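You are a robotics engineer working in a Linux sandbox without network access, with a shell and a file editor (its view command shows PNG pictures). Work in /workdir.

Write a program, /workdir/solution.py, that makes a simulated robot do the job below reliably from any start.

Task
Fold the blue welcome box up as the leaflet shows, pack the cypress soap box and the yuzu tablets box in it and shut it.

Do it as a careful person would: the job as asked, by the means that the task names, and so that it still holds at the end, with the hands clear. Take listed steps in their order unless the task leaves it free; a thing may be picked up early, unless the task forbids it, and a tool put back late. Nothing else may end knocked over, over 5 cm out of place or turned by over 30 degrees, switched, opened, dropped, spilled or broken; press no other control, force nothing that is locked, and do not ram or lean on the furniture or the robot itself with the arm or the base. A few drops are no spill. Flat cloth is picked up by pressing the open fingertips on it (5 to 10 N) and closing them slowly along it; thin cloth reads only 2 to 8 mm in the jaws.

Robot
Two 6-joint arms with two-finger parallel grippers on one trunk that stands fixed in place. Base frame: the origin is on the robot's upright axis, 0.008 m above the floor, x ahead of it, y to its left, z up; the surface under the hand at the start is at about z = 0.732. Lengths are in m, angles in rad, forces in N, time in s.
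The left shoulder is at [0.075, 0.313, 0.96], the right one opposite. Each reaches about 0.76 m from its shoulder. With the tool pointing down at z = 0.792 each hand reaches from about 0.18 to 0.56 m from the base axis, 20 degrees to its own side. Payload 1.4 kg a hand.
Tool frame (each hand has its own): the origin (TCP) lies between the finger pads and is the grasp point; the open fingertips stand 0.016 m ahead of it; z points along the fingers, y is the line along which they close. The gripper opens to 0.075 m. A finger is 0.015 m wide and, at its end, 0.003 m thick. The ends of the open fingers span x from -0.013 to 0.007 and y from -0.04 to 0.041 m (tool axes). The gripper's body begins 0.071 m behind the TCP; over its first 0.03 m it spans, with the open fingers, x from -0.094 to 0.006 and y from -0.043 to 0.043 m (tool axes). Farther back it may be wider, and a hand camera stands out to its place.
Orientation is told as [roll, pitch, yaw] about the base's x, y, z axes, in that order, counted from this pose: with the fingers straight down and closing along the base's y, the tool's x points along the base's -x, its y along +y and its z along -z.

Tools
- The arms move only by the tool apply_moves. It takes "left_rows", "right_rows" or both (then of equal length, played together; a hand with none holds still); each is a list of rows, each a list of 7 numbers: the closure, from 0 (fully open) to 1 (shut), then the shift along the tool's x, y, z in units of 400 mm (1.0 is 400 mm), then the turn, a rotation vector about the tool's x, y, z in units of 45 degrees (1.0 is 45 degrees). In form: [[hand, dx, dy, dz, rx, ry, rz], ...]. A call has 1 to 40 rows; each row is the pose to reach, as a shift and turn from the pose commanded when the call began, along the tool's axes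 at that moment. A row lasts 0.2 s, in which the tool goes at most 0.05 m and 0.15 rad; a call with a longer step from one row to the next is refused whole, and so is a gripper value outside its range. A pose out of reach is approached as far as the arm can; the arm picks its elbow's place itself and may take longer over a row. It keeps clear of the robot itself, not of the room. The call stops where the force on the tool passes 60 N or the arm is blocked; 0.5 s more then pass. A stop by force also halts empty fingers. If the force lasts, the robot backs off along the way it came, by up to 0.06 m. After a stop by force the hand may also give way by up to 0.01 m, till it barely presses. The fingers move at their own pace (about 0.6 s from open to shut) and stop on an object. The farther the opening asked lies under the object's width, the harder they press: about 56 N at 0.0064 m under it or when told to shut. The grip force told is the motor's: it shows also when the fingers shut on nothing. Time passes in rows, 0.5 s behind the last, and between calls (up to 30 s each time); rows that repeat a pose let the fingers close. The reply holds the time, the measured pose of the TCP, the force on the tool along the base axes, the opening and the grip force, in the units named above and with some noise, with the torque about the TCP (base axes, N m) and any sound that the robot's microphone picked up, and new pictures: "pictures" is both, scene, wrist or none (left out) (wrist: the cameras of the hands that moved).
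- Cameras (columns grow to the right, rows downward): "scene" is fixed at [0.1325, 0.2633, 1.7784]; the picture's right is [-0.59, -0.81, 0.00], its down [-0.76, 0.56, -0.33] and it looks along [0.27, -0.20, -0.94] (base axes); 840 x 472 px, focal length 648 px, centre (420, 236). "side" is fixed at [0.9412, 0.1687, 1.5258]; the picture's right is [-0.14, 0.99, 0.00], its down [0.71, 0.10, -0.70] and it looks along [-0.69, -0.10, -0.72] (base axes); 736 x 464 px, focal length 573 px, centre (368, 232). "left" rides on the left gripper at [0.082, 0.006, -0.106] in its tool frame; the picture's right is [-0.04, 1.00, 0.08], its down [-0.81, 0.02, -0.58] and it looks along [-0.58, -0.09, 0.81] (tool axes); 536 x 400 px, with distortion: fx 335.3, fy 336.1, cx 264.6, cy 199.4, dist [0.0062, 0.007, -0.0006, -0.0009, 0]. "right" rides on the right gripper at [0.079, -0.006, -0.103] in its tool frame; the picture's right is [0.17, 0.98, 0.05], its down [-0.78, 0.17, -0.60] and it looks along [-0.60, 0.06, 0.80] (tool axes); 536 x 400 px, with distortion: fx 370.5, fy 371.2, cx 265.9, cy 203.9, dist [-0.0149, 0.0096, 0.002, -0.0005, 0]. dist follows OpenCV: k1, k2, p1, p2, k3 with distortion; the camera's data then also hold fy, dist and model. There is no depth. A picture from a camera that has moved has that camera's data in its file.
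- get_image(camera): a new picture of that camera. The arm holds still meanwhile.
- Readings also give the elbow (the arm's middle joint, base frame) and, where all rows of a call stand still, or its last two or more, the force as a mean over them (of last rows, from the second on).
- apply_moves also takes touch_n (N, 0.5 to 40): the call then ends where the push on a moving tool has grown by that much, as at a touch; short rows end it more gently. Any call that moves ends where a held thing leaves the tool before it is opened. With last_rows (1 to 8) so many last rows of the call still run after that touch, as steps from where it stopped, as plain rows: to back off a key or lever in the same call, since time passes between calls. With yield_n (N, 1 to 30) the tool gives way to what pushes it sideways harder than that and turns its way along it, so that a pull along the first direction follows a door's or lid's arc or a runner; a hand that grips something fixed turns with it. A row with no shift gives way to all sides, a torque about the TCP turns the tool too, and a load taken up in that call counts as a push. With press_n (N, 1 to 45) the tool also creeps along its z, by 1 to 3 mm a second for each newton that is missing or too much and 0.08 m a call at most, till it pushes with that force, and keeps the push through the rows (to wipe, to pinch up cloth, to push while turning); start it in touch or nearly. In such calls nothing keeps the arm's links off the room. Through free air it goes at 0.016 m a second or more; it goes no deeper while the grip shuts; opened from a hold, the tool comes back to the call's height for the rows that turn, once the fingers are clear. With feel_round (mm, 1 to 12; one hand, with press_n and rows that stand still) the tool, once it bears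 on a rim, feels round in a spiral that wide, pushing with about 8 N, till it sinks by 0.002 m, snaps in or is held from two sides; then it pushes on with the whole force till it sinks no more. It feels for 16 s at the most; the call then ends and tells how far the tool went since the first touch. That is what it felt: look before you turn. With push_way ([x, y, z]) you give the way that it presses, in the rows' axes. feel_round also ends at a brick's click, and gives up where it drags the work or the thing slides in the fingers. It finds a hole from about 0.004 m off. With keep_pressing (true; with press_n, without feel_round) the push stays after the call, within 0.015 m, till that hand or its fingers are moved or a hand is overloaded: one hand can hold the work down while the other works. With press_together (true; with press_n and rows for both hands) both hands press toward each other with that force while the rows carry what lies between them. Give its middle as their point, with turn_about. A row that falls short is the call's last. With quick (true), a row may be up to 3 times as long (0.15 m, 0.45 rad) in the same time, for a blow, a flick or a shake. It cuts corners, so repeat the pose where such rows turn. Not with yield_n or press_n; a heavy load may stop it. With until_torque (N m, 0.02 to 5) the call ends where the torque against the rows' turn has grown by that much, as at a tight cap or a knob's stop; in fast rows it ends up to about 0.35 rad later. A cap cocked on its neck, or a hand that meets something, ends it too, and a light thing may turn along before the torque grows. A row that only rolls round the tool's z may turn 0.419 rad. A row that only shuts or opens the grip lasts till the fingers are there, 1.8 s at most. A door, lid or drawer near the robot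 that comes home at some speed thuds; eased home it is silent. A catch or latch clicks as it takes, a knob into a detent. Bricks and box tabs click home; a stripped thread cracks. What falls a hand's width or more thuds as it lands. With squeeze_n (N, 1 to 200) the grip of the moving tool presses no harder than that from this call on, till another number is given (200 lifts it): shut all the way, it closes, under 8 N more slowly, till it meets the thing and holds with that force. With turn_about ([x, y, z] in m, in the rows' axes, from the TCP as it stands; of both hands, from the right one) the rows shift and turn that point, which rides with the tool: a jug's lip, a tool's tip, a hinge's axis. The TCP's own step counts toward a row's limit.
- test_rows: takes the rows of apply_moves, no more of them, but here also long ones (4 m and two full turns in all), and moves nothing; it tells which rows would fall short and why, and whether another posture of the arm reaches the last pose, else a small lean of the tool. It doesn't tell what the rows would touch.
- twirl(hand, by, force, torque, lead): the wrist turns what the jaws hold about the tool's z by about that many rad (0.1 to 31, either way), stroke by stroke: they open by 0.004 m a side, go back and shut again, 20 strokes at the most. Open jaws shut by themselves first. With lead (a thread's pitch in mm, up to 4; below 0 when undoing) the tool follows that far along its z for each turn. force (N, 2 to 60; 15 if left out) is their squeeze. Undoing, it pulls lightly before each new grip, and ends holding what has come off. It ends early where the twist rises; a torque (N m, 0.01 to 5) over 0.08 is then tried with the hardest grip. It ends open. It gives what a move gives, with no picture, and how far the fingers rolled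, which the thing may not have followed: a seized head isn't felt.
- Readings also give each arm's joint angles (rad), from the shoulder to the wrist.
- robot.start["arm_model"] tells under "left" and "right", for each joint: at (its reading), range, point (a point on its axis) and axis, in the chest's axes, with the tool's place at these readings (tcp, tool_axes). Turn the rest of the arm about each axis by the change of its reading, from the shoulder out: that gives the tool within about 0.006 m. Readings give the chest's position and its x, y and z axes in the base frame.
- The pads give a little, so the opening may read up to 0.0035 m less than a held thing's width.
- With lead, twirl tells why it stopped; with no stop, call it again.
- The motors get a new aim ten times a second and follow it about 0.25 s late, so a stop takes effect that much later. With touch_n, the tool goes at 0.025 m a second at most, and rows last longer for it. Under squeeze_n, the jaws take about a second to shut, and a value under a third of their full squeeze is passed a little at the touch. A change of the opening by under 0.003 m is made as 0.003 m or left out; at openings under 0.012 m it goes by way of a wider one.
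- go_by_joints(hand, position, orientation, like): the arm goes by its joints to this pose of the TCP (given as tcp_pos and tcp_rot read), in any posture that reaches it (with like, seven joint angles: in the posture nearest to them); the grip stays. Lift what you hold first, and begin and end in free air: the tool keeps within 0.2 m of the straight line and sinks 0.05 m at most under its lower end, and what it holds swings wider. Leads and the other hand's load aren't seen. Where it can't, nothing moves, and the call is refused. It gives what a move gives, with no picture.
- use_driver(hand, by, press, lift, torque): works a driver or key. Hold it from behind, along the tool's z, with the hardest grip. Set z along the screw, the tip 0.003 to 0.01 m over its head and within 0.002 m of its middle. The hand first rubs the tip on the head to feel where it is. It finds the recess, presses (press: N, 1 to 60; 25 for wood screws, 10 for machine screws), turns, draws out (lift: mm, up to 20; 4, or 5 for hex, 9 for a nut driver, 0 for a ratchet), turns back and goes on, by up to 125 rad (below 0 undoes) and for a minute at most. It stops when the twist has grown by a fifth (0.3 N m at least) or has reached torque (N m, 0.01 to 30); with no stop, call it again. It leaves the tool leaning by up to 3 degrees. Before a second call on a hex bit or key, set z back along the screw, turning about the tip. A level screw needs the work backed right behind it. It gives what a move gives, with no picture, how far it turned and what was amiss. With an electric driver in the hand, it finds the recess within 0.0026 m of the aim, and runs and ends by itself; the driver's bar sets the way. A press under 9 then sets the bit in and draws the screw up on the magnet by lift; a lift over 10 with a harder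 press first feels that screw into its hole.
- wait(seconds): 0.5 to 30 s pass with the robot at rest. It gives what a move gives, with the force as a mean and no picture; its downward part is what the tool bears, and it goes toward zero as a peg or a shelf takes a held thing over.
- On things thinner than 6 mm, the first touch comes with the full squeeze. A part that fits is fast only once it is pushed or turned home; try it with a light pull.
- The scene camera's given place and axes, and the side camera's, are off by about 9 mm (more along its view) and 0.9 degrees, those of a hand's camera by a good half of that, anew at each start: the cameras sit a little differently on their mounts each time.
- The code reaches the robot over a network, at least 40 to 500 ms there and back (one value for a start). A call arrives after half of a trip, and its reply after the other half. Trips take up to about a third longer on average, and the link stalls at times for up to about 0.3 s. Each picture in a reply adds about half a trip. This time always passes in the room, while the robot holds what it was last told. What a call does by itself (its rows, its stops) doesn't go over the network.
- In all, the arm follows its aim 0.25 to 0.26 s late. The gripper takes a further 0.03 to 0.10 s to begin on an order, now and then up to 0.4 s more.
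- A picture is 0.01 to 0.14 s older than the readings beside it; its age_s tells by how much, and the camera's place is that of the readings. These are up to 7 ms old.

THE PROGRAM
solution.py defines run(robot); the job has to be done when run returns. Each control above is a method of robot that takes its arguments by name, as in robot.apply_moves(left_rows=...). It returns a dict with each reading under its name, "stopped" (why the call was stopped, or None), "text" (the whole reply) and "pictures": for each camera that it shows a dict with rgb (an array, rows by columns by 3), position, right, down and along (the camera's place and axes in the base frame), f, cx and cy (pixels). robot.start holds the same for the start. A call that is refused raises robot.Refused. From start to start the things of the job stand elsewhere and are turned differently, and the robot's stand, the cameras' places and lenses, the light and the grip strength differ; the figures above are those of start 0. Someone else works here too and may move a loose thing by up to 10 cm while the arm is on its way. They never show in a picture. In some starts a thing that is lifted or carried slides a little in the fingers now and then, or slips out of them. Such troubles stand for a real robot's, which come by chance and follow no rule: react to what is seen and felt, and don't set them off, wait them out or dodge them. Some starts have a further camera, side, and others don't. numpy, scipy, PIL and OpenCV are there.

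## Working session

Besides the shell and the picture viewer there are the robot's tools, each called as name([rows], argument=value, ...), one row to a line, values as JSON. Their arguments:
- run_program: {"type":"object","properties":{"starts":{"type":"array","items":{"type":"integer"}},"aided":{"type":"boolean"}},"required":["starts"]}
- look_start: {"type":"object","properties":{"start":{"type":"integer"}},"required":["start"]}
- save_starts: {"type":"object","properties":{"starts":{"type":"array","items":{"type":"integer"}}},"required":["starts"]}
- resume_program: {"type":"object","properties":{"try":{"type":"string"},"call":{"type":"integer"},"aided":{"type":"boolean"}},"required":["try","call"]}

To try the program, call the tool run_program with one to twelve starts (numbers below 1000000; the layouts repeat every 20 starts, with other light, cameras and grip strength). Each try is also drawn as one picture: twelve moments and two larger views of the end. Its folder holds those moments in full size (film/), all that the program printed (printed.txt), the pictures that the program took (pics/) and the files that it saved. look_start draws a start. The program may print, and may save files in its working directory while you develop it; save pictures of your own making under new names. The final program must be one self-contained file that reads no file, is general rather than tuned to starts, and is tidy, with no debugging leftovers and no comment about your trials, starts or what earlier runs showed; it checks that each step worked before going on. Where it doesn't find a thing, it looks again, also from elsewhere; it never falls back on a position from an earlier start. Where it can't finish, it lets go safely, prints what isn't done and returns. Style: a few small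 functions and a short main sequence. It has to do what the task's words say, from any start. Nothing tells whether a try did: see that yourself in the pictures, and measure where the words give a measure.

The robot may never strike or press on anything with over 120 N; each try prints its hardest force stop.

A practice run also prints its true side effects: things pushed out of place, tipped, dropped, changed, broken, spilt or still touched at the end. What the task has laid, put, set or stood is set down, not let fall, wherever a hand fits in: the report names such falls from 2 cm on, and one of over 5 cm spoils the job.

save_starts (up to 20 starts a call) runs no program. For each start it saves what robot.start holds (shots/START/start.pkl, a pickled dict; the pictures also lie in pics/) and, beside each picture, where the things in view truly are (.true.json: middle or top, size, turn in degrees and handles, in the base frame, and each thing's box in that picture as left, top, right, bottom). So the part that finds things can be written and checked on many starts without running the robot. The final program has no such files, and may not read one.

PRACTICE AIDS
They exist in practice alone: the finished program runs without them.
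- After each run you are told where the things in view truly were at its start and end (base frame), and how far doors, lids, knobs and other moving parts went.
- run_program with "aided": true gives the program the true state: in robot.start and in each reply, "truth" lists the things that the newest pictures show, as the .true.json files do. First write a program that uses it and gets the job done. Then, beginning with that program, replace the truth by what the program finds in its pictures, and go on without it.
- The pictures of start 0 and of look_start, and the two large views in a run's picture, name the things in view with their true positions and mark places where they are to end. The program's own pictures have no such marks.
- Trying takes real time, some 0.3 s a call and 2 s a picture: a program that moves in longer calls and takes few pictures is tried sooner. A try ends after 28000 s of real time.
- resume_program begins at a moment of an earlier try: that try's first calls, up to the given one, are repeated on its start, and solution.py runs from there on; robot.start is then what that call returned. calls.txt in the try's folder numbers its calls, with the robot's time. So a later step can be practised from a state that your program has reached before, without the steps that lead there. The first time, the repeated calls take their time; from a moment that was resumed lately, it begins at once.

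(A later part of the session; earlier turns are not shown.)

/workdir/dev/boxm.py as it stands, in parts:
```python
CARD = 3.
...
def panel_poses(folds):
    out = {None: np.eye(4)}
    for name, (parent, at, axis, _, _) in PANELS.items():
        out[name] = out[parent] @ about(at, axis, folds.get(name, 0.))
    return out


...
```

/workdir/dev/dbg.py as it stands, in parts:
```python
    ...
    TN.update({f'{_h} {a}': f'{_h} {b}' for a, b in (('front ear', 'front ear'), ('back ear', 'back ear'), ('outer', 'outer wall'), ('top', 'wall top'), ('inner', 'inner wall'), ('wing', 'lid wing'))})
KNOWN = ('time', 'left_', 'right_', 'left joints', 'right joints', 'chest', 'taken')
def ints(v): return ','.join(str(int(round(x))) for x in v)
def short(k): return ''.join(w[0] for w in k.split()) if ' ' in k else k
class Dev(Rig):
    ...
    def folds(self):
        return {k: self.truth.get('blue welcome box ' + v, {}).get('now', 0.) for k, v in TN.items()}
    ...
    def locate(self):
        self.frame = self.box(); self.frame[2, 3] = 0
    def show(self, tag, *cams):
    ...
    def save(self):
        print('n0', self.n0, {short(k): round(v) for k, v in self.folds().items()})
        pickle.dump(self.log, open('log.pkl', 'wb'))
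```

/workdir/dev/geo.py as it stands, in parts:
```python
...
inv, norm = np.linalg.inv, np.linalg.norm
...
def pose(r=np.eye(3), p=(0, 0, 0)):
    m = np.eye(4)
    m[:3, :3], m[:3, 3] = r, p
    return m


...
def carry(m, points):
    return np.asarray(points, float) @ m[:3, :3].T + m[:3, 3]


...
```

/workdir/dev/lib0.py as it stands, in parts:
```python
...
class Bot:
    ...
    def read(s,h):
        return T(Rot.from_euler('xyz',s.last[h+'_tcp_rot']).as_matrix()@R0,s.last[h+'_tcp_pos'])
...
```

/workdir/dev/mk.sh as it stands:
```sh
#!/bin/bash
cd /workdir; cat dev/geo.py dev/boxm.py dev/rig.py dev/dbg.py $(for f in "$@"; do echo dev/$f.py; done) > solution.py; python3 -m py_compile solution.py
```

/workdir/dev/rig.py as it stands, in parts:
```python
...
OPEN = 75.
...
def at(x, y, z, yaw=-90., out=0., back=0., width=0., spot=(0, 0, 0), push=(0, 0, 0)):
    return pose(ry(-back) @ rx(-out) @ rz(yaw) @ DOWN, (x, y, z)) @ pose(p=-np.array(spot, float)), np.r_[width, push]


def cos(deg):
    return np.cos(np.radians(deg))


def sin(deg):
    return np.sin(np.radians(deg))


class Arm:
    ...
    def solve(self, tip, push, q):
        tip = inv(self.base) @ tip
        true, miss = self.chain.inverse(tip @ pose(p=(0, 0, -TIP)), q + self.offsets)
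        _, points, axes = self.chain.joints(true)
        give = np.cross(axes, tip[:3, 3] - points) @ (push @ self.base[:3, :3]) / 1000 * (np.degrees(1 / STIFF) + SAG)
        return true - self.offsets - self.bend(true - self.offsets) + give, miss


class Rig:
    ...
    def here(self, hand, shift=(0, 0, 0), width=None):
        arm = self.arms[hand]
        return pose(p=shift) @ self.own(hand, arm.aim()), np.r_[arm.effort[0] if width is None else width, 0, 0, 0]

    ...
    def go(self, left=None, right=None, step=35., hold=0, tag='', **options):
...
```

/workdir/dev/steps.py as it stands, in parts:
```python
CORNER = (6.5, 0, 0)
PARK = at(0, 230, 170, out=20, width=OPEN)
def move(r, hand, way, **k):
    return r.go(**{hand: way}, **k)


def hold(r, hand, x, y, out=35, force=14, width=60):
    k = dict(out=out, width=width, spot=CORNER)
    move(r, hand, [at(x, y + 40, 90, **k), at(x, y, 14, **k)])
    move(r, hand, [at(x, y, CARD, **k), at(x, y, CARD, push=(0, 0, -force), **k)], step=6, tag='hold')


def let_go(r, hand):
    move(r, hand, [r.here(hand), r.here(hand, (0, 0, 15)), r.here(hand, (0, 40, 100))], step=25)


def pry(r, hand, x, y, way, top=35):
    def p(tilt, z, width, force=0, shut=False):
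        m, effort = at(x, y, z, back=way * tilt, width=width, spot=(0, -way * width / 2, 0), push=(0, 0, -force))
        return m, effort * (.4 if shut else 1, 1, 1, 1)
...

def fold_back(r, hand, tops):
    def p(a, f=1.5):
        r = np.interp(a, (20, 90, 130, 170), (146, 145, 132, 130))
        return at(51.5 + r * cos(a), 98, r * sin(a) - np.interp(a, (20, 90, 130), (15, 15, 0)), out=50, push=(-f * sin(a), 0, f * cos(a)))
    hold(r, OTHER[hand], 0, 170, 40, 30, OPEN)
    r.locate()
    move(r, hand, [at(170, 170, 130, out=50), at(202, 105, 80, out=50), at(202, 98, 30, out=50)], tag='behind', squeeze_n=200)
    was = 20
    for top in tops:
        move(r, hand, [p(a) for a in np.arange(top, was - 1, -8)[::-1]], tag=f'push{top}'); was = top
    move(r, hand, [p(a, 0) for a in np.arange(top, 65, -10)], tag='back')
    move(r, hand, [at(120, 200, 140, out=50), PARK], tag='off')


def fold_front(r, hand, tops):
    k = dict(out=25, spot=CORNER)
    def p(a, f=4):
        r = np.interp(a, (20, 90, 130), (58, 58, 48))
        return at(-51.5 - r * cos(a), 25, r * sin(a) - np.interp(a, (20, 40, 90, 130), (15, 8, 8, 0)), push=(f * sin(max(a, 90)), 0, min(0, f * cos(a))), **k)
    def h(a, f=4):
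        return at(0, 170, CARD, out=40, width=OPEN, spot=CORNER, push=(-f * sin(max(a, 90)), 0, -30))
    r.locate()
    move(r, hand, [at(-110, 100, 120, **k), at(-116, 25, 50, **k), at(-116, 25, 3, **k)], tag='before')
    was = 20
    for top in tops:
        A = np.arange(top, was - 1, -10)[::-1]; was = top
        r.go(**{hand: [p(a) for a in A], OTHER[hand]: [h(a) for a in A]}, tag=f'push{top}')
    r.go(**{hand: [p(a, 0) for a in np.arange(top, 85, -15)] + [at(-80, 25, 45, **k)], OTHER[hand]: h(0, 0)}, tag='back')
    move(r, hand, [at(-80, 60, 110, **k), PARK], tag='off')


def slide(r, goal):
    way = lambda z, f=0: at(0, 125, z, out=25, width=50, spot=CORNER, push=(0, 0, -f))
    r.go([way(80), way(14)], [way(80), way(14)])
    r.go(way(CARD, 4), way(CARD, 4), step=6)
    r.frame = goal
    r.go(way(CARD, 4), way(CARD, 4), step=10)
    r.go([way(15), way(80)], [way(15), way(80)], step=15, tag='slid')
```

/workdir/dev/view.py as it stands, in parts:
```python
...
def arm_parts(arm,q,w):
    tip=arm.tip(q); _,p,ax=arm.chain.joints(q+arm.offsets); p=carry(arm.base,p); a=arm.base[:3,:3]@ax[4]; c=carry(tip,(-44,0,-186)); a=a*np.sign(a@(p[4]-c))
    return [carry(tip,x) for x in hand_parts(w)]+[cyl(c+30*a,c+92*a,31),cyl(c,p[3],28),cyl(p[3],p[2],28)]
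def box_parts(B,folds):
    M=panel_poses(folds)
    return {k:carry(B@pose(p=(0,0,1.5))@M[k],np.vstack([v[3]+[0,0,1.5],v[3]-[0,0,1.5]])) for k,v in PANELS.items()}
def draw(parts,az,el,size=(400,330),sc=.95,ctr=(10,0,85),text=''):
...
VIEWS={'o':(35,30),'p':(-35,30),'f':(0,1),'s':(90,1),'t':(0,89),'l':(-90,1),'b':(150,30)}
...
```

resume_program(try="020_start9", call=40, aided=true)

```text
start 9: the program ran to its end; ended at 179 s after 22 calls; force stops 0; side effects: welcome box right inner is still touched; picture: runs/022_start9/film.png
truly, at the start (base frame, m): blue welcome box middle [0.345, 0.054, 0.749], turned -93.0 degrees; cypress soap box middle [0.515, -0.247, 0.757], turned 140.0 degrees; blue welcome box inside top [0.349, 0.054, 0.751], turned -93.0 degrees; yuzu tablets box middle [0.573, 0.34, 0.756], turned 129.0 degrees; blue welcome box left inner wall middle [0.356, 0.24, 0.749], turned to -0.0 degrees (shut 90.0, open 0.0); blue welcome box right inner wall middle [0.334, -0.132, 0.749], turned to -0.0 degrees (shut 90.0, open 0.0); blue welcome box left wall top middle [0.354, 0.208, 0.749], turned to -0.0 degrees (shut 90.0, open 0.0); blue welcome box right wall top middle [0.336, -0.101, 0.749], turned to -0.0 degrees (shut 90.0, open 0.0); blue welcome box left front ear middle [0.273, 0.171, 0.749], turned to -0.0 degrees (shut 90.0, open 0.0); blue welcome box left outer wall middle [0.352, 0.176, 0.749], turned to -0.0 degrees (shut 90.0, open 0.0); blue welcome box right outer wall middle [0.338, -0.068, 0.749], turned to -0.0 degrees (shut 90.0, open 0.0); blue welcome box right front ear middle [0.26, -0.054, 0.749], turned to -0.0 degrees (shut 90.0, open 0.0); blue welcome box right back ear middle [0.418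, -0.063, 0.749], turned to 0.0 degrees (shut 90.0, open 0.0); blue welcome box left back ear middle [0.431, 0.161, 0.749], turned to 0.0 degrees (shut 90.0, open 0.0)
truly, at the end (base frame, m): blue welcome box middle [0.363, 0.012, 0.749], turned -92.0 degrees; cypress soap box middle [0.515, -0.247, 0.757], turned 140.0 degrees; blue welcome box inside top [0.367, 0.012, 0.751], turned -92.0 degrees; yuzu tablets box middle [0.573, 0.34, 0.756], turned 129.0 degrees; blue welcome box right inner wall middle [0.357, -0.174, 0.749], turned to 0.5 degrees (shut 90.0, open 0.0); blue welcome box right wall top middle [0.358, -0.143, 0.749], turned to -0.4 degrees (shut 90.0, open 0.0); blue welcome box right outer wall middle [0.359, -0.11, 0.749], turned to -0.0 degrees (shut 90.0, open 0.0); blue welcome box right front ear middle [0.301, -0.098, 0.776], turned to -1.2 degrees (shut 90.0, open 0.0); blue welcome box right back ear middle [0.42, -0.102, 0.775], turned to -1.2 degrees (shut 90.0, open 0.0); blue welcome box right lid wing middle [0.433, -0.093, 0.854], turned to 0.0 degrees (shut 90.0, open 0.0); blue welcome box left lid wing middle [0.44, 0.113, 0.854], turned to 1.5 degrees (shut 90.0, open 0.0); blue welcome box front wall middle [0.305, 0.014, 0.777], turned to 77.1 degrees (shut 90.0, open 0.0); blue welcome box back wall middle [0.424, 0.01, 0.777], turned to 70.5 degrees (shut 90.0, open 0.0); blue welcome box left inner wall middle [0.37, 0.198, 0.751], turned to 0.4 degrees (shut 90.0, open 0.0); blue welcome box left wall top middle [0.369, 0.167, 0.75], turned to 0.6 degrees (shut 90.0, open 0.0); blue welcome box left front ear middle [0.309, 0.127, 0.776], turned to -1.2 degrees (shut 90.0, open 0.0)
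truly, parts that move: blue welcome box left inner wall turns from 90 (shut) to 0 (open) degrees: -0 at the start, -0 to 0.4 on the way, 0.4 at the end; blue welcome box right inner wall turns from 90 (shut) to 0 (open) degrees: -0 at the start, -0 to 0.5 on the way, 0.5 at the end; blue welcome box left wall top turns from 90 (shut) to 0 (open) degrees: -0 at the start, -0 to 0.6 on the way, 0.6 at the end; blue welcome box right wall top turns from 90 (shut) to 0 (open) degrees: -0 at the start, -0.5 to -0 on the way, -0.4 at the end; blue welcome box left front ear turns from 90 (shut) to 0 (open) degrees: -0 at the start, -2.9 to -0 on the way, -1.2 at the end; blue welcome box left outer wall turns from 90 (shut) to 0 (open) degrees: -0 at the start, -0 to 0.8 on the way, 0.8 at the end; blue welcome box right outer wall turns from 90 (shut) to 0 (open) degrees: -0 at the start, -0 to -0 on the way, -0 at the end; blue welcome box right front ear turns from 90 (shut) to 0 (open) degrees: -0 at the start, -2.9 to -0 on the way, -1.2 at the end
#1 go: front=70 back=71 lid=17 | box 6,1,0,-2,0| l -2,229,172 e-2,-1,2 r -7,167,0 e-7,2,-7
#2 behind:  || l 131,51,53 e1,0,0
#3 135,4,0: back=134 | box -2,1,0,1,0| l 18,50,40 e0,-1,-4
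#4 back: back=72 | box -2,1,0,1,0| l 132,50,54 e2,0,1
#5 135,4,0: back=130 | box -2,1,0,1,0| l 20,48,41 e2,-2,-3
#6 back: back=72 | box -2,1,0,1,0| l 128,53,56 e-2,2,3
#7 135,4,5: back=133 | box -3,1,0,1,0| l 19,50,39 e1,-1,-5
#9 back: back=75 | box -3,1,0,1,0| l 130,50,54 e0,0,1
#10 135,4,25: back=131 | box -3,1,0,1,0| l 20,49,40 e2,-2,-4
#12 back: back=75 | box -3,1,0,1,0| l 132,51,53 e2,0,0
#15 125,4,30: front=124 || l -23,21,48 e2,2,1
#17 back: front=70 || l -81,18,50 e-1,-1,0
  ! 18 150,20,0 the left forearm leant on something, up to 5 N
#18 150,20,0: front=138 back=70 lid=22 lfe=-3 rfe=-3 || l -25,26,26 e-16,7,-6
  ! 19 back the left forearm leant on something, up to 5 N
#19 back: front=75 lid=16 lfe=-1 rfe=-1 || l -80,20,49 e0,1,-2
#20 150,30,0: front=137 lfe=-3 rfe=-3 || l -41,36,11 e-32,17,-21
#21 back: front=77 lfe=-1 rfe=-1 || l -81,19,51 e-1,0,0
n0 40 {'front': 77, 'back': 70, 'lid': 16, 'tuck': 0, 'lfe': -1, 'lbe': -1, 'lo': 1, 'lt': 1, 'li': 0, 'lw': 2, 'rfe': -1, 'rbe': -1, 'ro': 0, 'rt': 0, 'ri': 0, 'rw': 0}
```

```bash
cd /workdir
cat > dev/chk.py <<'E'
__name__='x'
exec(open('/workdir/dev/view.py').read()); exec(open('/workdir/dev/steps.py').read())
S0=pickle.load(open('/workdir/runs/017_start9/log.pkl','rb'))[0]
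def cloud(x):
    h=ConvexHull(x); E={tuple(sorted((t[i],t[(i+1)%3]))) for t in h.simplices for i in range(3)}
    return np.vstack([np.linspace(x[a],x[b],int(norm(x[a]-x[b])/2)+2) for a,b in E]),h.equations
def dist(a,b):
    return min((p[0]@q[1][:,:3].T+q[1][:,3]).max(1).min() for p,q in((a,b),(b,a)))
PN=['tip']+['fing']*4+['tip']+['fing']*4+['plate','neck','brk','cam','j5','l4','fore']
def check(way,folds,x=365,lim=5,name='',pic=None):
    a=Arm(S0,'left'); a.base=pose(p=(-x,0,-740)); m,e=way
    q,miss=a.solve(m,np.zeros(3),a.solve(at(0,150,100)[0],np.zeros(3),a.q)[0]); H=arm_parts(a,q,e[0]); B=box_parts(np.eye(4),folds); C=[cloud(h) for h in H]; o=[]
    for k,b in B.items():
        cb=cloud(b); d=[dist(c,cb) if norm(h.mean(0)-b.mean(0))<230 else 99 for h,c in zip(H,C)]
        if min(d)<lim: o.append(f'{short(k)}/{PN[np.argmin(d)]} {min(d):.0f}')
    z=[h[:,2].min() for h in H[10:]]; c=carry(m,(-44,0,-94))+(x,0,740); bd=np.hypot(c[0]-145,max(0,c[2]-880))
    print(name,' '.join(o),f'| low {PN[10+np.argmin(z)]} {min(z):.0f}' if min(z)<25 else '',f'| beam {bd:.0f}' if bd<90 else '',f'| MISS {miss:.0f} q {ints(q)}' if miss>.5 else f'| q {ints(q)}' if np.minimum(q-a.chain.range[:,0],a.chain.range[:,1]-q).min()<6 else '')
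    if pic is not None: pic.append([(h,(120,230,150)) for h in H]+[(b,(255,210,120) if 'ear' in k or 'wing' in k or k=='tuck' else (255,150,90)) for k,b in B.items()])
def sheet(P,vs='os',**k):
    cv2.imwrite('/workdir/v/m.png',np.vstack([np.hstack([draw(p,*VIEWS[v],**k) for p in P]) for v in vs]))
E
cat >> dev/steps.py <<'E'


def ear_way(name, wall, e, force=0., off=3.):
    s = 1 if name == 'back' else -1
    m = panel_poses({name: wall, f'left {name} ear': e})[f'left {name} ear']
    yaw = np.interp(e, (30, 100), (-30, -90)) if s > 0 else -90
    return at(*carry(m, (s * 65, 128, -off)) + (0, 0, 1.5), yaw=yaw, out=np.interp(e, (30, 100), (50 if s > 0 else 30, 44)), back=np.interp(e, (0, 120), (-25 * (s < 0) * s, s * 12)), push=force * m[:3, 2])
E
cat > dev/t.py <<'E'
exec(open('/workdir/dev/chk.py').read())
for n in('front','back'):
  for e in(-15,0,30,60,90,120,155):
    f={'front':80,'back':75,f'left {n} ear':max(e,0)}
    if n=='back': f['left front ear']=85
    check(ear_way(n,f[n],e),f,name=f'{n}{e}')
E
python3 dev/t.py
```

```text
front-15    
front0 lfe/tip -1   
front30 lfe/fing -2   
front60 lfe/tip -2   
front90 lfe/tip -2   
front120 lfe/tip -1   
front155 lfe/tip -0   
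back-15 lbe/tip 1   
back0 lbe/tip -2   
back30 lbe/tip -1   
back60 lbe/tip -1 lw/fing -2   
back90 lbe/tip -2   
back120 lbe/tip -1   
back155 lbe/tip 0   
```

```bash
cd /workdir && python3 - <<'E'
s=open('dev/steps.py').read()
s=s.replace("out=np.interp(e, (30, 100), (50 if s > 0 else 30, 44))","out=np.interp(e, (60, 110), (54 if s > 0 else 30, 44))")
i=s.index("def pry"); j=s.index("def fold_back")
s=s[:i]+'''def pry(r, hand, foot, way, span, top=35, back=0., squeeze=22, press=32):
    def p(tilt, z, width, force=0., shut=False):
        m, effort = at(*foot, z, yaw=-90 * abs(way[0]), back=back + way[0] * tilt, out=-way[1] * tilt, width=width,
                       spot=(6.5 * (back > 0), -sum(way) * width / 2, 0), push=(0, 0, -force))
        return m, effort * (.4 if shut else 1, 1, 1, 1)
    wide, level = span + 4, -np.degrees(CARD / span)
    move(r, hand, [p(level, 100, wide), p(level, 12, wide)], squeeze_n=200)
    move(r, hand, [p(level, CARD, wide), p(level, CARD, wide, press)], step=4)
    move(r, hand, p(level, CARD, span, press, True), hold=3, tag='shut', squeeze_n=squeeze)
    move(r, hand, [p(t, CARD, span - t * t / 200 * abs(way[0]), press, True) for t in np.linspace(5, top, 7)], hold=5, tag='tilt')
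    move(r, hand, [p(12, CARD, span - 1, press * .6, True), p(12, CARD, wide, 8), p(12, CARD, wide, 2), p(12, CARD, wide), p(12, 20, wide), p(0, 110, wide)], tag='off')


'''+s[j:]
s=s.replace("tag=f'push{top}'); was = top\n    move(r, hand, [p(a, 0) for a in np.arange(top, 65","hold=25, tag=f'push{top}'); was = top\n    move(r, hand, [p(a, 0) for a in np.arange(top, 65")
s=s.replace("OTHER[hand]: [h(a) for a in A]}, tag=f'push{top}')\n","OTHER[hand]: [h(a) for a in A]}, tag=f'push{top}')\n    move(r, hand, at(-13, 25, 34, push=(4, 0, -18), **k), hold=25, tag='press')\n")
s+='''

def fold_ear(r, hand, name, top=152):
    r.locate()
    wall = r.folds()[name]
    first = ear_way(name, wall, -20)
    move(r, hand, [shifted(first, 0, 80, 100), shifted(first, 0, 30, 20), first], squeeze_n=200, tag='at')
    move(r, hand, [ear_way(name, wall, e, 2) for e in np.arange(0, 91, 15)], tag='90')
    move(r, hand, [ear_way(name, wall, e, 2) for e in np.linspace(105, top, 4)], hold=15, tag='top')
    move(r, hand, [ear_way(name, wall, e) for e in (130, 110, 90, 70)], tag='back')
    move(r, hand, r.here(hand, (0, 60, 60)))


def shifted(way, *shift):
    return pose(p=shift) @ way[0], way[1]


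def roll_way(outer, fold, reach=36., force=0., width=None):
    m = panel_poses({'left outer': outer, 'left top': fold / 2, 'left inner': fold / 2})['left inner']
    x, y, z = carry(m, (-30, 158.1 + reach, -1.5)) + (0, 0, 1.5)
    if width is None:
        width = np.interp(fold, (95, 125), (OPEN, 95 - y))
    return at(x, y, z, yaw=0, back=15, out=np.interp(outer, (0, 90), (20, 0)), width=width, spot=(6.5, -width / 2, 0), push=force * m[:3, 2])


def roll_side(r, hand):
    r.locate()
    pry(r, hand, (-40, 156), (0, 1), 58.6, 30, back=12, squeeze=15, press=24)
    r.locate()
    def edge(y, z, force=0.):
        return at(-30, y, z, yaw=0, back=15, out=20, width=OPEN, spot=(6.5, -OPEN / 2, 0), push=(0, -force, 0))
'''
open('dev/steps.py','w').write(s)
E
cat > dev/t.py <<'E'
exec(open('/workdir/dev/chk.py').read())
f={'front':80,'back':77,'left front ear':85,'left back ear':85}
for t in(0,30): check(at(-40,156,3,yaw=0,back=12,out=-t,width=59,spot=(6.5,-29.5,0)),dict(f,**{'left inner':t}),name=f'pry{t}')
for o,p in((0,90),(45,90),(90,90),(90,120),(90,150),(90,180)):
    check(roll_way(o,p),dict(f,**{'left outer':o,'left top':p/2,'left inner':p/2}),name=f'{o},{p}')
E
python3 dev/t.py
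```

```text
pry0 lo/tip 3 lt/tip -0 li/tip 0   
pry30 lfe/fing 3 lo/tip 2 lt/tip -1 li/tip 1   
0,90 li/tip -1   
45,90 li/tip -1   
90,90 li/tip -0   
90,120 li/tip -0   
90,150 lfe/tip -1 lo/tip 0 lt/tip 1 li/tip -0   
90,180 lfe/tip -1 lo/fing 0 lt/tip 1 li/tip -0   
```

```bash
cd /workdir && python3 - <<'E'
s=open('dev/steps.py').read()
i=s.index("    def edge(y, z, force=0.):")
s=s[:i]+'''    def edge(y, z, force=0.):
        return at(-30, y, z, yaw=0, back=15, out=20, spot=CORNER, push=(0, -force, 0))
    move(r, hand, [edge(224, 60), edge(224, 2)], squeeze_n=200, tag='at')
    move(r, hand, [edge(213, 2, 3)] + [edge(158 + 56 * cos(a), 56 * sin(a) - 6, 3) for a in (25, 40, 55, 70)], step=15, tag='70')
    move(r, hand, roll_way(0, 90, force=2, width=0), tag='0,90')
    move(r, hand, [roll_way(o, 90, force=2.5, width=o / 90 * OPEN) for o in (15, 30, 45)], tag='45,90')
    move(r, hand, [roll_way(o, 90, force=2.5, width=o / 90 * OPEN) for o in (60, 75, 90)], tag='90,90', pictures='wrist')
    move(r, hand, [roll_way(90, f, force=2) for f in (100, 110, 120, 130)], tag='90,130')
    move(r, hand, [roll_way(90, f) for f in (140, 150, 160)], tag='90,160', pictures='wrist')
    m, effort = roll_way(90, 180)
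    move(r, hand, (m, effort * 0), hold=8, squeeze_n=20, tag='pinch', pictures='wrist')
    move(r, hand, [(m, effort * 4), (m, effort * 6)], tag='open', pictures='wrist')
'''
open('dev/steps.py','w').write(s)
E
cat > dev/e4.py <<'E'

def run(robot):
    r=Dev(robot,'005_start9','017')
    try:
        r.show('go','scene')
        fold_back(r,'left',(142,))
        fold_front(r,'left',(135,))
        fold_ear(r,'left','front')
        fold_ear(r,'left','back')
        roll_side(r,'left')
    finally: r.save()
E
dev/mk.sh steps e4
```

```text
(no output)
```

resume_program(try="017_start9", call=23, aided=true)

```text
start 9: the program ran to its end; ended at 141 s after 37 calls; force stops 0; side effects: welcome box right inner is still touched; picture: runs/023_start9/film.png
truly, at the start (base frame, m): blue welcome box middle [0.345, 0.054, 0.749], turned -93.0 degrees; cypress soap box middle [0.515, -0.247, 0.757], turned 140.0 degrees; blue welcome box inside top [0.349, 0.054, 0.751], turned -93.0 degrees; yuzu tablets box middle [0.573, 0.34, 0.756], turned 129.0 degrees; blue welcome box left inner wall middle [0.356, 0.24, 0.749], turned to -0.0 degrees (shut 90.0, open 0.0); blue welcome box right inner wall middle [0.334, -0.132, 0.749], turned to -0.0 degrees (shut 90.0, open 0.0); blue welcome box left wall top middle [0.354, 0.208, 0.749], turned to -0.0 degrees (shut 90.0, open 0.0); blue welcome box right wall top middle [0.336, -0.101, 0.749], turned to -0.0 degrees (shut 90.0, open 0.0); blue welcome box left front ear middle [0.273, 0.171, 0.749], turned to -0.0 degrees (shut 90.0, open 0.0); blue welcome box left outer wall middle [0.352, 0.176, 0.749], turned to -0.0 degrees (shut 90.0, open 0.0); blue welcome box right outer wall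 middle [0.338, -0.068, 0.749], turned to -0.0 degrees (shut 90.0, open 0.0); blue welcome box right front ear middle [0.26, -0.054, 0.749], turned to -0.0 degrees (shut 90.0, open 0.0); blue welcome box right back ear middle [0.418, -0.063, 0.749], turned to 0.0 degrees (shut 90.0, open 0.0); blue welcome box left back ear middle [0.431, 0.161, 0.749], turned to 0.0 degrees (shut 90.0, open 0.0)
truly, at the end (base frame, m): blue welcome box middle [0.359, 0.012, 0.749], turned -90.0 degrees; cypress soap box middle [0.515, -0.247, 0.757], turned 140.0 degrees; blue welcome box inside top [0.363, 0.012, 0.751], turned -90.0 degrees; yuzu tablets box middle [0.573, 0.34, 0.756], turned 129.0 degrees; blue welcome box right inner wall middle [0.359, -0.175, 0.749], turned to 0.4 degrees (shut 90.0, open 0.0); blue welcome box right wall top middle [0.359, -0.143, 0.749], turned to -0.4 degrees (shut 90.0, open 0.0); blue welcome box left front ear middle [0.303, 0.122, 0.778], turned to 24.5 degrees (shut 90.0, open 0.0); blue welcome box left outer wall middle [0.36, 0.134, 0.754], turned to 9.8 degrees (shut 90.0, open 0.0); blue welcome box right outer wall middle [0.359, -0.111, 0.749], turned to 0.0 degrees (shut 90.0, open 0.0); blue welcome box left inner wall middle [0.36, 0.172, 0.788], turned to 74.8 degrees (shut 90.0, open 0.0); blue welcome box left wall top middle [0.36, 0.166, 0.76], turned to -0.5 degrees (shut 90.0, open 0.0); blue welcome box right front ear middle [0.295, -0.101, 0.773], turned to 0.2 degrees (shut 90.0, open 0.0); blue welcome box left back ear middle [0.421, 0.123, 0.776], turned to 15.1 degrees (shut 90.0, open 0.0); blue welcome box right back ear middle [0.426, -0.101, 0.772], turned to -0.4 degrees (shut 90.0, open 0.0); blue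 welcome box front wall middle [0.294, 0.012, 0.774], turned to 61.8 degrees (shut 90.0, open 0.0); blue welcome box back wall middle [0.427, 0.011, 0.774], turned to 57.5 degrees (shut 90.0, open 0.0)
truly, parts that move: blue welcome box left inner wall turns from 90 (shut) to 0 (open) degrees: -0 at the start, -0 to 140.8 on the way, 74.8 at the end; blue welcome box right inner wall turns from 90 (shut) to 0 (open) degrees: -0 at the start, -0 to 0.6 on the way, 0.4 at the end; blue welcome box left wall top turns from 90 (shut) to 0 (open) degrees: -0 at the start, -1.2 to 13.9 on the way, -0.5 at the end; blue welcome box right wall top turns from 90 (shut) to 0 (open) degrees: -0 at the start, -0.5 to 3.8 on the way, -0.4 at the end; blue welcome box left front ear turns from 90 (shut) to 0 (open) degrees: -0 at the start, -0.9 to 60.6 on the way, 24.5 at the end; blue welcome box left outer wall turns from 90 (shut) to 0 (open) degrees: -0 at the start, -7.8 to 14.8 on the way, 9.8 at the end; blue welcome box right outer wall turns from 90 (shut) to 0 (open) degrees: -0 at the start, -0.1 to 2.8 on the way, 0 at the end; blue welcome box right front ear turns from 90 (shut) to 0 (open) degrees: -0 at the start, -0.9 to 0.2 on the way, 0.2 at the end
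#1 go: front=19 back=18 || l -2,229,170 e-2,-1,0 r -2,229,167 e-2,-1,-3
#3 hold:  || r -8,169,0 e-8,3,-7
#4 behind:  || l 204,98,35 e2,0,5
#6 push142: lid=9 lbe=-2 lw=7 rbe=-2 || l -46,98,83 e6,0,2
#7 back: back=77 lid=1 lw=2 || l 95,97,125 e-1,-1,2
#8 off:  || l -1,230,171 e-1,0,1
#9 before:  || l -116,18,6 e0,-1,0
#10 push135: front=126 | box 4,1,0,-1,0| l -22,23,38 e-5,4,2 r -10,167,0 e-10,2,-7
#11 press: front=135 | box 4,1,0,-1,0| l -33,32,17 e-20,13,-19
#12 back: front=78 | box 4,1,0,-1,0| l -81,19,46 e-1,0,-2 r -8,167,0 e-8,2,-7
#13 off:  | box 4,1,0,-1,0| l 0,230,172 e0,0,2
#14 at:  || l -71,125,11 e-1,0,0
#15 90: front=101 lfe=42 lo=-8 lt=4 li=2 ro=2 | box 0,0,3,0,2| l -38,111,21 e-21,18,-2
#16 top: front=93 lfe=61 lo=-0 lt=1 ro=0 | box 6,-7,0,-1,0| l -53,92,16 e-19,34,-3
#17 back: lfe=46 | box 7,-7,1,-1,0| l -27,109,20 e-7,4,-2
#19 at: lfe=32 || l 71,122,15 e1,-2,4
#20 90: lbe=40 lo=-8 lw=33 ro=3 rt=2 | box -1,0,12,0,5| l 36,106,28 e18,13,5
#21 top: back=115 lbe=19 lw=93 | box -1,-1,16,0,7| l 54,70,32 e19,12,13
#22 back: back=96 lbe=22 lo=-0 lw=51 ro=-0 rt=-0 | box -11,3,0,3,0| l 33,105,29 e12,-1,6
#26 shut: lbe=19 | box 1,4,0,0,0| l -38,189,0 e-5,4,-3 w57
#27 tilt: lfe=35 lt=3 li=30 | box 1,4,0,0,0| l -36,186,17 e1,5,-1 w44
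#28 off: lfe=32 lt=-1 li=8 | box 0,4,0,0,0| l -34,188,110 e0,1,-1
#29 at:  || l -22,224,5 e1,0,2
#30 70: lt=14 li=50 || l -23,183,47 e1,6,-1
#31 0,90: lo=2 li=74 || l -21,160,43 e3,2,-1
#32 45,90: lfe=41 lbe=26 lo=15 li=104 ro=3 rt=2 | box 0,-1,11,0,5| l -21,145,68 e2,16,-6
#33 90,90: front=62 lfe=32 lbe=19 lo=13 lt=7 li=95 rbe=-0 ro=-0 rt=-0 || l -25,97,65 e-1,7,-3
#34 90,130: front=58 lfe=18 lt=11 li=130 || l -25,89,41 e-1,13,-1
#35 90,160: front=54 back=54 lfe=15 lbe=15 lo=10 li=141 || l -25,92,32 e-1,8,3
#36 pinch: front=62 back=58 lfe=24 lt=-0 li=75 || l -23,92,26 e1,2,1
#37 open:  || l -24,91,26 e0,1,1
n0 23 {'front': 62, 'back': 58, 'lid': 1, 'tuck': 0, 'lfe': 24, 'lbe': 15, 'lo': 10, 'lt': 0, 'li': 75, 'lw': 51, 'rfe': 0, 'rbe': 0, 'ro': 0, 'rt': 0, 'ri': 0, 'rw': 0}
```

```bash
cd /workdir
python3 - <<'E'
s=open('dev/steps.py').read()
s=s.replace("push=force * m[:3, 2])\n\n\ndef fold_ear","push=force * (m[:3, 2] if e < 90 else np.array([0, -1., 0])))\n\n\ndef fold_ear")
s=s.replace("push=(4, 0, -18)","push=(6, 0, -10)")
s=s.replace("[at(x, y + 40, 90, **k), at(x, y, 14, **k)])","[at(x, y + 50, 110, **k), at(x, y, 14, **k)], squeeze_n=200)")
open('dev/steps.py','w').write(s)
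E
cat > dev/e4.py <<'E'

def run(robot):
    r=Dev(robot,'005_start9','023')
    try:
        r.show('go','scene'); let_go(r,'right'); r.locate()
        hold(r,'right',0,40,35,24,64)
        fold_ear(r,'left','front')
        fold_ear(r,'left','back')
        r.go(PARK); let_go(r,'right'); r.locate()
        hold(r,'left',0,40,35,24,64)
        fold_ear(r,'right','front')
        fold_ear(r,'right','back')
        r.go(right=PARK); let_go(r,'left')
    finally: r.save()
E
dev/mk.sh steps e4
```

```text
(no output)
```

resume_program(try="023_start9", call=36, aided=true)

```text
start 9: the program ran to its end; ended at 161 s after 30 calls; force stops 0; side effects: none; picture: runs/024_start9/film.png
truly, at the start (base frame, m): blue welcome box middle [0.345, 0.054, 0.749], turned -93.0 degrees; cypress soap box middle [0.515, -0.247, 0.757], turned 140.0 degrees; blue welcome box inside top [0.349, 0.054, 0.751], turned -93.0 degrees; yuzu tablets box middle [0.573, 0.34, 0.756], turned 129.0 degrees; blue welcome box left inner wall middle [0.356, 0.24, 0.749], turned to -0.0 degrees (shut 90.0, open 0.0); blue welcome box right inner wall middle [0.334, -0.132, 0.749], turned to -0.0 degrees (shut 90.0, open 0.0); blue welcome box left wall top middle [0.354, 0.208, 0.749], turned to -0.0 degrees (shut 90.0, open 0.0); blue welcome box right wall top middle [0.336, -0.101, 0.749], turned to -0.0 degrees (shut 90.0, open 0.0); blue welcome box left front ear middle [0.273, 0.171, 0.749], turned to -0.0 degrees (shut 90.0, open 0.0); blue welcome box left outer wall middle [0.352, 0.176, 0.749], turned to -0.0 degrees (shut 90.0, open 0.0); blue welcome box right outer wall middle [0.338, -0.068, 0.749], turned to -0.0 degrees (shut 90.0, open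 0.0); blue welcome box right front ear middle [0.26, -0.054, 0.749], turned to -0.0 degrees (shut 90.0, open 0.0); blue welcome box right back ear middle [0.418, -0.063, 0.749], turned to 0.0 degrees (shut 90.0, open 0.0); blue welcome box left back ear middle [0.431, 0.161, 0.749], turned to 0.0 degrees (shut 90.0, open 0.0)
truly, at the end (base frame, m): blue welcome box middle [0.365, 0.014, 0.749], turned -93.0 degrees; cypress soap box middle [0.515, -0.247, 0.757], turned 140.0 degrees; blue welcome box inside top [0.369, 0.014, 0.751], turned -93.0 degrees; yuzu tablets box middle [0.573, 0.34, 0.756], turned 129.0 degrees; blue welcome box left lid wing middle [0.443, 0.102, 0.856], turned to 63.6 degrees (shut 90.0, open 0.0); blue welcome box left front ear middle [0.33, 0.109, 0.782], turned to 83.4 degrees (shut 90.0, open 0.0); blue welcome box left back ear middle [0.41, 0.104, 0.783], turned to 85.0 degrees (shut 90.0, open 0.0); blue welcome box left outer wall middle [0.37, 0.137, 0.749], turned to 0.3 degrees (shut 90.0, open 0.0); blue welcome box lid middle [0.456, 0.01, 0.849], turned to 0.6 degrees (shut 90.0, open 0.0); blue welcome box front wall middle [0.304, 0.017, 0.776], turned to 71.0 degrees (shut 90.0, open 0.0); blue welcome box left wall top middle [0.372, 0.169, 0.749], turned to 0.1 degrees (shut 90.0, open 0.0); blue welcome box back wall middle [0.427, 0.012, 0.776], turned to 67.8 degrees (shut 90.0, open 0.0); blue welcome box left inner wall middle [0.373, 0.201, 0.75], turned to -0.0 degrees (shut 90.0, open 0.0); blue welcome box tuck flap middle [0.485, 0.009, 0.919], turned to -1.4 degrees (shut 90.0, open 0.0); blue welcome box right lid wing middle [0.452, -0.093, 0.85], turned to -0.0 degrees (shut 90.0, open 0.0); blue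 welcome box right inner wall middle [0.356, -0.172, 0.749], turned to 0.4 degrees (shut 90.0, open 0.0)
truly, parts that move: blue welcome box left inner wall turns from 90 (shut) to 0 (open) degrees: -0 at the start, -0 to -0 on the way, -0 at the end; blue welcome box right inner wall turns from 90 (shut) to 0 (open) degrees: -0 at the start, -0 to 0.5 on the way, 0.4 at the end; blue welcome box left wall top turns from 90 (shut) to 0 (open) degrees: -0 at the start, -0 to 0.1 on the way, 0.1 at the end; blue welcome box right wall top turns from 90 (shut) to 0 (open) degrees: -0 at the start, -0.5 to 0.2 on the way, -0.4 at the end; blue welcome box left front ear turns from 90 (shut) to 0 (open) degrees: -0 at the start, -0.9 to 148 on the way, 83.4 at the end; blue welcome box left outer wall turns from 90 (shut) to 0 (open) degrees: -0 at the start, -0 to 0.4 on the way, 0.3 at the end; blue welcome box right outer wall turns from 90 (shut) to 0 (open) degrees: -0 at the start, -0 to 0.1 on the way, 0 at the end; blue welcome box right front ear turns from 90 (shut) to 0 (open) degrees: -0 at the start, -0.9 to 145.1 on the way, 81.7 at the end
#1 go: front=78 back=76 | box 4,1,0,-1,0| l 0,230,172 e0,0,2 r -8,167,0 e-8,2,-7
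#4 hold:  || r -6,36,1 e-6,2,-5
#5 at:  || l -69,123,12 e0,-1,1
#6 90: lfe=99 || l -23,92,24 e-6,-1,2
#7 top: front=72 lfe=148 || l -31,52,22 e3,-6,3
#8 back: lfe=84 || l -21,106,21 e-1,0,-1
#10 at:  || l 70,124,13 e0,0,2
#11 90: back=80 lbe=92 lw=88 || l 20,94,24 e2,1,0
#12 top: back=75 lbe=151 lw=124 || l 33,54,23 e-2,-4,4
#13 back: back=67 lbe=85 lw=65 || l 21,106,22 e0,0,0
#18 hold:  || l -5,39,1 e-5,4,-6
#19 at:  || r -72,126,9 e-1,1,0
#20 90: front=77 rfe=95 || r -23,93,28 e-3,0,2
#21 top: front=71 rfe=145 || r -31,52,27 e6,-6,6
#22 back: rfe=82 || r -23,107,24 e0,2,-2
#24 at:  || r 75,123,9 e3,-1,2
#25 90: rbe=96 || r 20,91,29 e-2,-2,0
#26 top: rbe=149 || r 34,54,25 e-4,-4,3
#27 back: rbe=84 || r 25,107,28 e0,1,1
n0 36 {'front': 71, 'back': 68, 'lid': 1, 'tuck': -1, 'lfe': 83, 'lbe': 85, 'lo': 0, 'lt': 0, 'li': 0, 'lw': 64, 'rfe': 82, 'rbe': 84, 'ro': 0, 'rt': 0, 'ri': 0, 'rw': 0}
```

```bash
cd /workdir
cat > dev/e4.py <<'E'

def run(robot):
    r=Dev(robot,'005_start9','024')
    try:
        r.show('go','scene'); r.locate()
        hold(r,'left',0,130,40,26,64)
        roll_side(r,'right')
    finally: r.save()
E
dev/mk.sh steps e4
```

```text
(no output)
```

resume_program(try="024_start9", call=66, aided=true)

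```text
start 9: the program ran to its end; ended at 189 s after 17 calls; force stops 1, the hardest at 68 N; side effects: welcome box left side is still touched; picture: runs/025_start9/film.png
truly, at the start (base frame, m): blue welcome box middle [0.345, 0.054, 0.749], turned -93.0 degrees; cypress soap box middle [0.515, -0.247, 0.757], turned 140.0 degrees; blue welcome box inside top [0.349, 0.054, 0.751], turned -93.0 degrees; yuzu tablets box middle [0.573, 0.34, 0.756], turned 129.0 degrees; blue welcome box left inner wall middle [0.356, 0.24, 0.749], turned to -0.0 degrees (shut 90.0, open 0.0); blue welcome box right inner wall middle [0.334, -0.132, 0.749], turned to -0.0 degrees (shut 90.0, open 0.0); blue welcome box left wall top middle [0.354, 0.208, 0.749], turned to -0.0 degrees (shut 90.0, open 0.0); blue welcome box right wall top middle [0.336, -0.101, 0.749], turned to -0.0 degrees (shut 90.0, open 0.0); blue welcome box left front ear middle [0.273, 0.171, 0.749], turned to -0.0 degrees (shut 90.0, open 0.0); blue welcome box left outer wall middle [0.352, 0.176, 0.749], turned to -0.0 degrees (shut 90.0, open 0.0); blue welcome box right outer wall middle [0.338, -0.068, 0.749], turned to -0.0 degrees (shut 90.0, open 0.0); blue welcome box right front ear middle [0.26, -0.054, 0.749], turned to -0.0 degrees (shut 90.0, open 0.0); blue welcome box right back ear middle [0.418, -0.063, 0.749], turned to 0.0 degrees (shut 90.0, open 0.0); blue welcome box left back ear middle [0.431, 0.161, 0.749], turned to 0.0 degrees (shut 90.0, open 0.0)
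truly, at the end (base frame, m): blue welcome box middle [0.368, 0.012, 0.749], turned -95.0 degrees; cypress soap box middle [0.515, -0.247, 0.757], turned 140.0 degrees; blue welcome box inside top [0.372, 0.012, 0.751], turned -95.0 degrees; yuzu tablets box middle [0.573, 0.34, 0.756], turned 129.0 degrees; blue welcome box right front ear middle [0.321, -0.078, 0.782], turned to 81.7 degrees (shut 90.0, open 0.0); blue welcome box left outer wall middle [0.378, 0.134, 0.749], turned to -0.0 degrees (shut 90.0, open 0.0); blue welcome box left inner wall middle [0.383, 0.198, 0.75], turned to -0.0 degrees (shut 90.0, open 0.0); blue welcome box right outer wall middle [0.358, -0.11, 0.749], turned to -0.0 degrees (shut 90.0, open 0.0); blue welcome box left front ear middle [0.336, 0.108, 0.782], turned to 83.3 degrees (shut 90.0, open 0.0); blue welcome box left back ear middle [0.416, 0.1, 0.783], turned to 85.0 degrees (shut 90.0, open 0.0); blue welcome box right back ear middle [0.401, -0.083, 0.783], turned to 83.8 degrees (shut 90.0, open 0.0); blue welcome box right wall top middle [0.355, -0.142, 0.749], turned to 0.4 degrees (shut 90.0, open 0.0); blue welcome box front wall middle [0.307, 0.017, 0.776], turned to 71.3 degrees (shut 90.0, open 0.0); blue welcome box right inner wall middle [0.352, -0.174, 0.75], turned to 0.5 degrees (shut 90.0, open 0.0); blue welcome box left lid wing middle [0.45, 0.097, 0.856], turned to 63.6 degrees (shut 90.0, open 0.0); blue welcome box back wall middle [0.43, 0.007, 0.776], turned to 67.6 degrees (shut 90.0, open 0.0)
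truly, parts that move: blue welcome box left inner wall turns from 90 (shut) to 0 (open) degrees: -0 at the start, -0 to -0 on the way, -0 at the end; blue welcome box right inner wall turns from 90 (shut) to 0 (open) degrees: -0 at the start, -0 to 0.5 on the way, 0.5 at the end; blue welcome box left wall top turns from 90 (shut) to 0 (open) degrees: -0 at the start, -0 to 0.7 on the way, 0.7 at the end; blue welcome box right wall top turns from 90 (shut) to 0 (open) degrees: -0 at the start, -0.5 to 0.4 on the way, 0.4 at the end; blue welcome box left front ear turns from 90 (shut) to 0 (open) degrees: -0 at the start, -0.9 to 148 on the way, 83.3 at the end; blue welcome box left outer wall turns from 90 (shut) to 0 (open) degrees: -0 at the start, -0 to 0.4 on the way, -0 at the end; blue welcome box right outer wall turns from 90 (shut) to 0 (open) degrees: -0 at the start, -0.1 to 0.1 on the way, -0 at the end; blue welcome box right front ear turns from 90 (shut) to 0 (open) degrees: -0 at the start, -0.9 to 145.1 on the way, 81.7 at the end
#1 go: front=71 back=68 lfe=83 lbe=85 lw=64 rfe=82 rbe=84 || l -4,76,104 e-3,1,-3 r -2,229,169 e-2,-1,-1
#3 hold:  | box 3,0,0,-2,0| l -5,128,1 e-5,3,-6
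  ! 5  right hand : row 8 (row 8: the arm would meet the robot's body; short by 0.01 m and 0.035 rad)
  ! 6 shut right hand : row 1 (row 1: the arm would meet the robot's body; short by 0.01 m and 0.035 rad)
#6 shut:  | box -1,-2,0,0,0| r -35,187,2 e0,0,0 w57
  ! 7 tilt right hand : row 1 (row 1: the arm would meet the robot's body; short by 0.009 m and 0.052 rad)
#7 tilt:  | box -1,-2,0,0,0| r -35,187,2 e0,0,0 w56
  ! 8 off right hand : row 1 (row 1: the arm would meet the robot's body; short by 0.008 m and 0.105 rad)
#8 off:  | box -1,-2,0,0,0| r -35,187,2 e0,0,0 w56
  ! 9 at stops so far: 1, the hardest at 68 N
  ! 9 at stopped in row 5 (right hand): the force on the tool passed its limit at 68 N (the readings are from after the stop); the commanded pose is now the me
#9 at:  || r -51,239,3 e0,0,0
  ! 10 70 stops so far: 1, the hardest at 68 N
#10 70:  || r -25,172,47 e-1,-5,-1
  ! 11 0,90 stops so far: 1, the hardest at 68 N
#11 0,90:  || r -24,155,45 e-1,-2,1
  ! 12 45,90 stops so far: 1, the hardest at 68 N
#12 45,90:  || r -24,127,70 e-2,-1,-4
  ! 13 90,90 stops so far: 1, the hardest at 68 N
#13 90,90:  || r -27,98,59 e-3,8,-9
  ! 14 90,130 stops so far: 1, the hardest at 68 N
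#14 90,130:  || r -25,88,33 e-1,11,-9
  ! 15 90,160 stops so far: 1, the hardest at 68 N
#15 90,160: rfe=85 || r -22,86,26 e2,2,-3
  ! 16 pinch stops so far: 1, the hardest at 68 N
#16 pinch: rfe=90 || r -24,91,21 e-1,1,-5 w2
  ! 17 open stops so far: 1, the hardest at 68 N
#17 open: rfe=82 || r -24,92,20 e-1,2,-5
n0 66 {'front': 71, 'back': 68, 'lid': 1, 'tuck': -1, 'lfe': 83, 'lbe': 85, 'lo': 0, 'lt': 1, 'li': 0, 'lw': 64, 'rfe': 82, 'rbe': 84, 'ro': 0, 'rt': 0, 'ri': 0, 'rw': 0}
```

```bash
cd /workdir
sed -i "s/'chest', 'taken')/'chest', 'taken', 'stops so far')/" dev/dbg.py
sed -i 's/at(0, 125, z, out=25, width=50/at(0, 135, z, out=38, width=50/' dev/steps.py
sed -i "s/        hold(r,'left',0,130/        slide(r,r.W@pose(p=(415,0,747.5))); r.locate()\n        hold(r,'left',0,130/" dev/e4.py; dev/mk.sh steps e4
```

```text
(no output)
```

resume_program(try="024_start9", call=66, aided=true)

```text
start 9: the program ran to its end; ended at 200 s after 21 calls; force stops 0; side effects: welcome box left side is still touched; picture: runs/026_start9/film.png
truly, at the start (base frame, m): blue welcome box middle [0.345, 0.054, 0.749], turned -93.0 degrees; cypress soap box middle [0.515, -0.247, 0.757], turned 140.0 degrees; blue welcome box inside top [0.349, 0.054, 0.751], turned -93.0 degrees; yuzu tablets box middle [0.573, 0.34, 0.756], turned 129.0 degrees; blue welcome box left inner wall middle [0.356, 0.24, 0.749], turned to -0.0 degrees (shut 90.0, open 0.0); blue welcome box right inner wall middle [0.334, -0.132, 0.749], turned to -0.0 degrees (shut 90.0, open 0.0); blue welcome box left wall top middle [0.354, 0.208, 0.749], turned to -0.0 degrees (shut 90.0, open 0.0); blue welcome box right wall top middle [0.336, -0.101, 0.749], turned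 to -0.0 degrees (shut 90.0, open 0.0); blue welcome box left front ear middle [0.273, 0.171, 0.749], turned to -0.0 degrees (shut 90.0, open 0.0); blue welcome box left outer wall middle [0.352, 0.176, 0.749], turned to -0.0 degrees (shut 90.0, open 0.0); blue welcome box right outer wall middle [0.338, -0.068, 0.749], turned to -0.0 degrees (shut 90.0, open 0.0); blue welcome box right front ear middle [0.26, -0.054, 0.749], turned to -0.0 degrees (shut 90.0, open 0.0); blue welcome box right back ear middle [0.418, -0.063, 0.749], turned to 0.0 degrees (shut 90.0, open 0.0); blue welcome box left back ear middle [0.431, 0.161, 0.749], turned to 0.0 degrees (shut 90.0, open 0.0)
truly, at the end (base frame, m): blue welcome box middle [0.416, 0.005, 0.749], turned -91.0 degrees; cypress soap box middle [0.515, -0.247, 0.757], turned 140.0 degrees; blue welcome box inside top [0.42, 0.005, 0.751], turned -91.0 degrees; yuzu tablets box middle [0.573, 0.34, 0.756], turned 129.0 degrees; blue welcome box right front ear middle [0.374, -0.088, 0.782], turned to 81.7 degrees (shut 90.0, open 0.0); blue welcome box left wall top middle [0.419, 0.159, 0.749], turned to 0.5 degrees (shut 90.0, open 0.0); blue welcome box left outer wall middle [0.418, 0.127, 0.749], turned to -0.0 degrees (shut 90.0, open 0.0); blue welcome box left inner wall middle [0.419, 0.191, 0.749], turned to 0.1 degrees (shut 90.0, open 0.0); blue welcome box right outer wall middle [0.413, -0.118, 0.749], turned to 0.4 degrees (shut 90.0, open 0.0); blue welcome box left front ear middle [0.378, 0.098, 0.782], turned to 83.3 degrees (shut 90.0, open 0.0); blue welcome box left back ear middle [0.459, 0.096, 0.783], turned to 85.0 degrees (shut 90.0, open 0.0); blue welcome box right back ear middle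 [0.456, -0.088, 0.783], turned to 83.8 degrees (shut 90.0, open 0.0); blue welcome box right wall top middle [0.412, -0.15, 0.75], turned to -0.3 degrees (shut 90.0, open 0.0); blue welcome box right inner wall middle [0.412, -0.165, 0.775], turned to 65.8 degrees (shut 90.0, open 0.0); blue welcome box front wall middle [0.355, 0.006, 0.776], turned to 71.0 degrees (shut 90.0, open 0.0); blue welcome box left lid wing middle [0.494, 0.094, 0.856], turned to 63.7 degrees (shut 90.0, open 0.0)
truly, parts that move: blue welcome box left inner wall turns from 90 (shut) to 0 (open) degrees: -0 at the start, -0 to 0.1 on the way, 0.1 at the end; blue welcome box right inner wall turns from 90 (shut) to 0 (open) degrees: -0 at the start, -0 to 130.3 on the way, 65.8 at the end; blue welcome box left wall top turns from 90 (shut) to 0 (open) degrees: -0 at the start, -0 to 0.5 on the way, 0.5 at the end; blue welcome box right wall top turns from 90 (shut) to 0 (open) degrees: -0 at the start, -1.7 to 11.7 on the way, -0.3 at the end; blue welcome box left front ear turns from 90 (shut) to 0 (open) degrees: -0 at the start, -0 to 83.4 on the way, 83.3 at the end; blue welcome box left outer wall turns from 90 (shut) to 0 (open) degrees: -0 at the start, -0 to 1.9 on the way, -0 at the end; blue welcome box right outer wall turns from 90 (shut) to 0 (open) degrees: -0 at the start, -0.1 to 9 on the way, 0.4 at the end; blue welcome box right front ear turns from 90 (shut) to 0 (open) degrees: -0 at the start, -0 to 88.4 on the way, 81.7 at the end
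#1 go: front=71 back=68 lfe=83 lbe=85 lw=64 rfe=82 rbe=84 || l -4,76,104 e-3,1,-3 r -2,229,169 e-2,-1,-1
#5 slid:  | box -3,5,0,-1,0| l -1,131,82 e-1,1,-2 r -2,129,82 e-2,-1,-2
#7 hold:  | box 2,0,0,-1,0| l -5,130,0 e-5,5,-8
#10 shut:  | box 0,-2,0,0,0| r -37,187,0 e-3,2,-3 w59
#11 tilt: rt=-2 ri=5 | box 0,-2,0,0,0| r -37,177,11 e0,-4,-8 w35
#12 off: ri=8 | box 0,-2,0,0,0| r -35,186,109 e-2,-1,-2
#13 at:  || r -22,223,7 e1,-1,4
#14 70: rt=12 ri=43 || r -24,190,50 e0,13,1
#15 0,90: rt=2 ri=88 | box 2,2,0,1,0| r -20,158,58 e3,0,14
#16 45,90: lo=2 ro=8 rt=8 ri=80 | box 2,2,3,1,2| r -22,130,74 e1,2,0
#17 90,90: rt=9 ri=91 | box 2,2,1,1,1| r -22,101,64 e2,11,-4
#18 90,130: lo=-0 ro=5 rt=12 ri=130 | box 2,2,0,1,0| r -23,94,39 e1,17,-3
#19 90,160: ro=0 rt=-0 ri=66 | box 2,2,0,1,0| r -20,85,31 e3,1,2
#20 pinch: rfe=88 | box 2,2,0,1,0| r -24,90,24 e0,0,-1 w2
#21 open: rfe=82 | box 2,2,0,1,0| r -24,90,24 e0,0,-1
n0 66 {'front': 71, 'back': 67, 'lid': 1, 'tuck': -1, 'lfe': 83, 'lbe': 85, 'lo': 0, 'lt': 0, 'li': 0, 'lw': 64, 'rfe': 82, 'rbe': 84, 'ro': 0, 'rt': 0, 'ri': 66, 'rw': 0}
```

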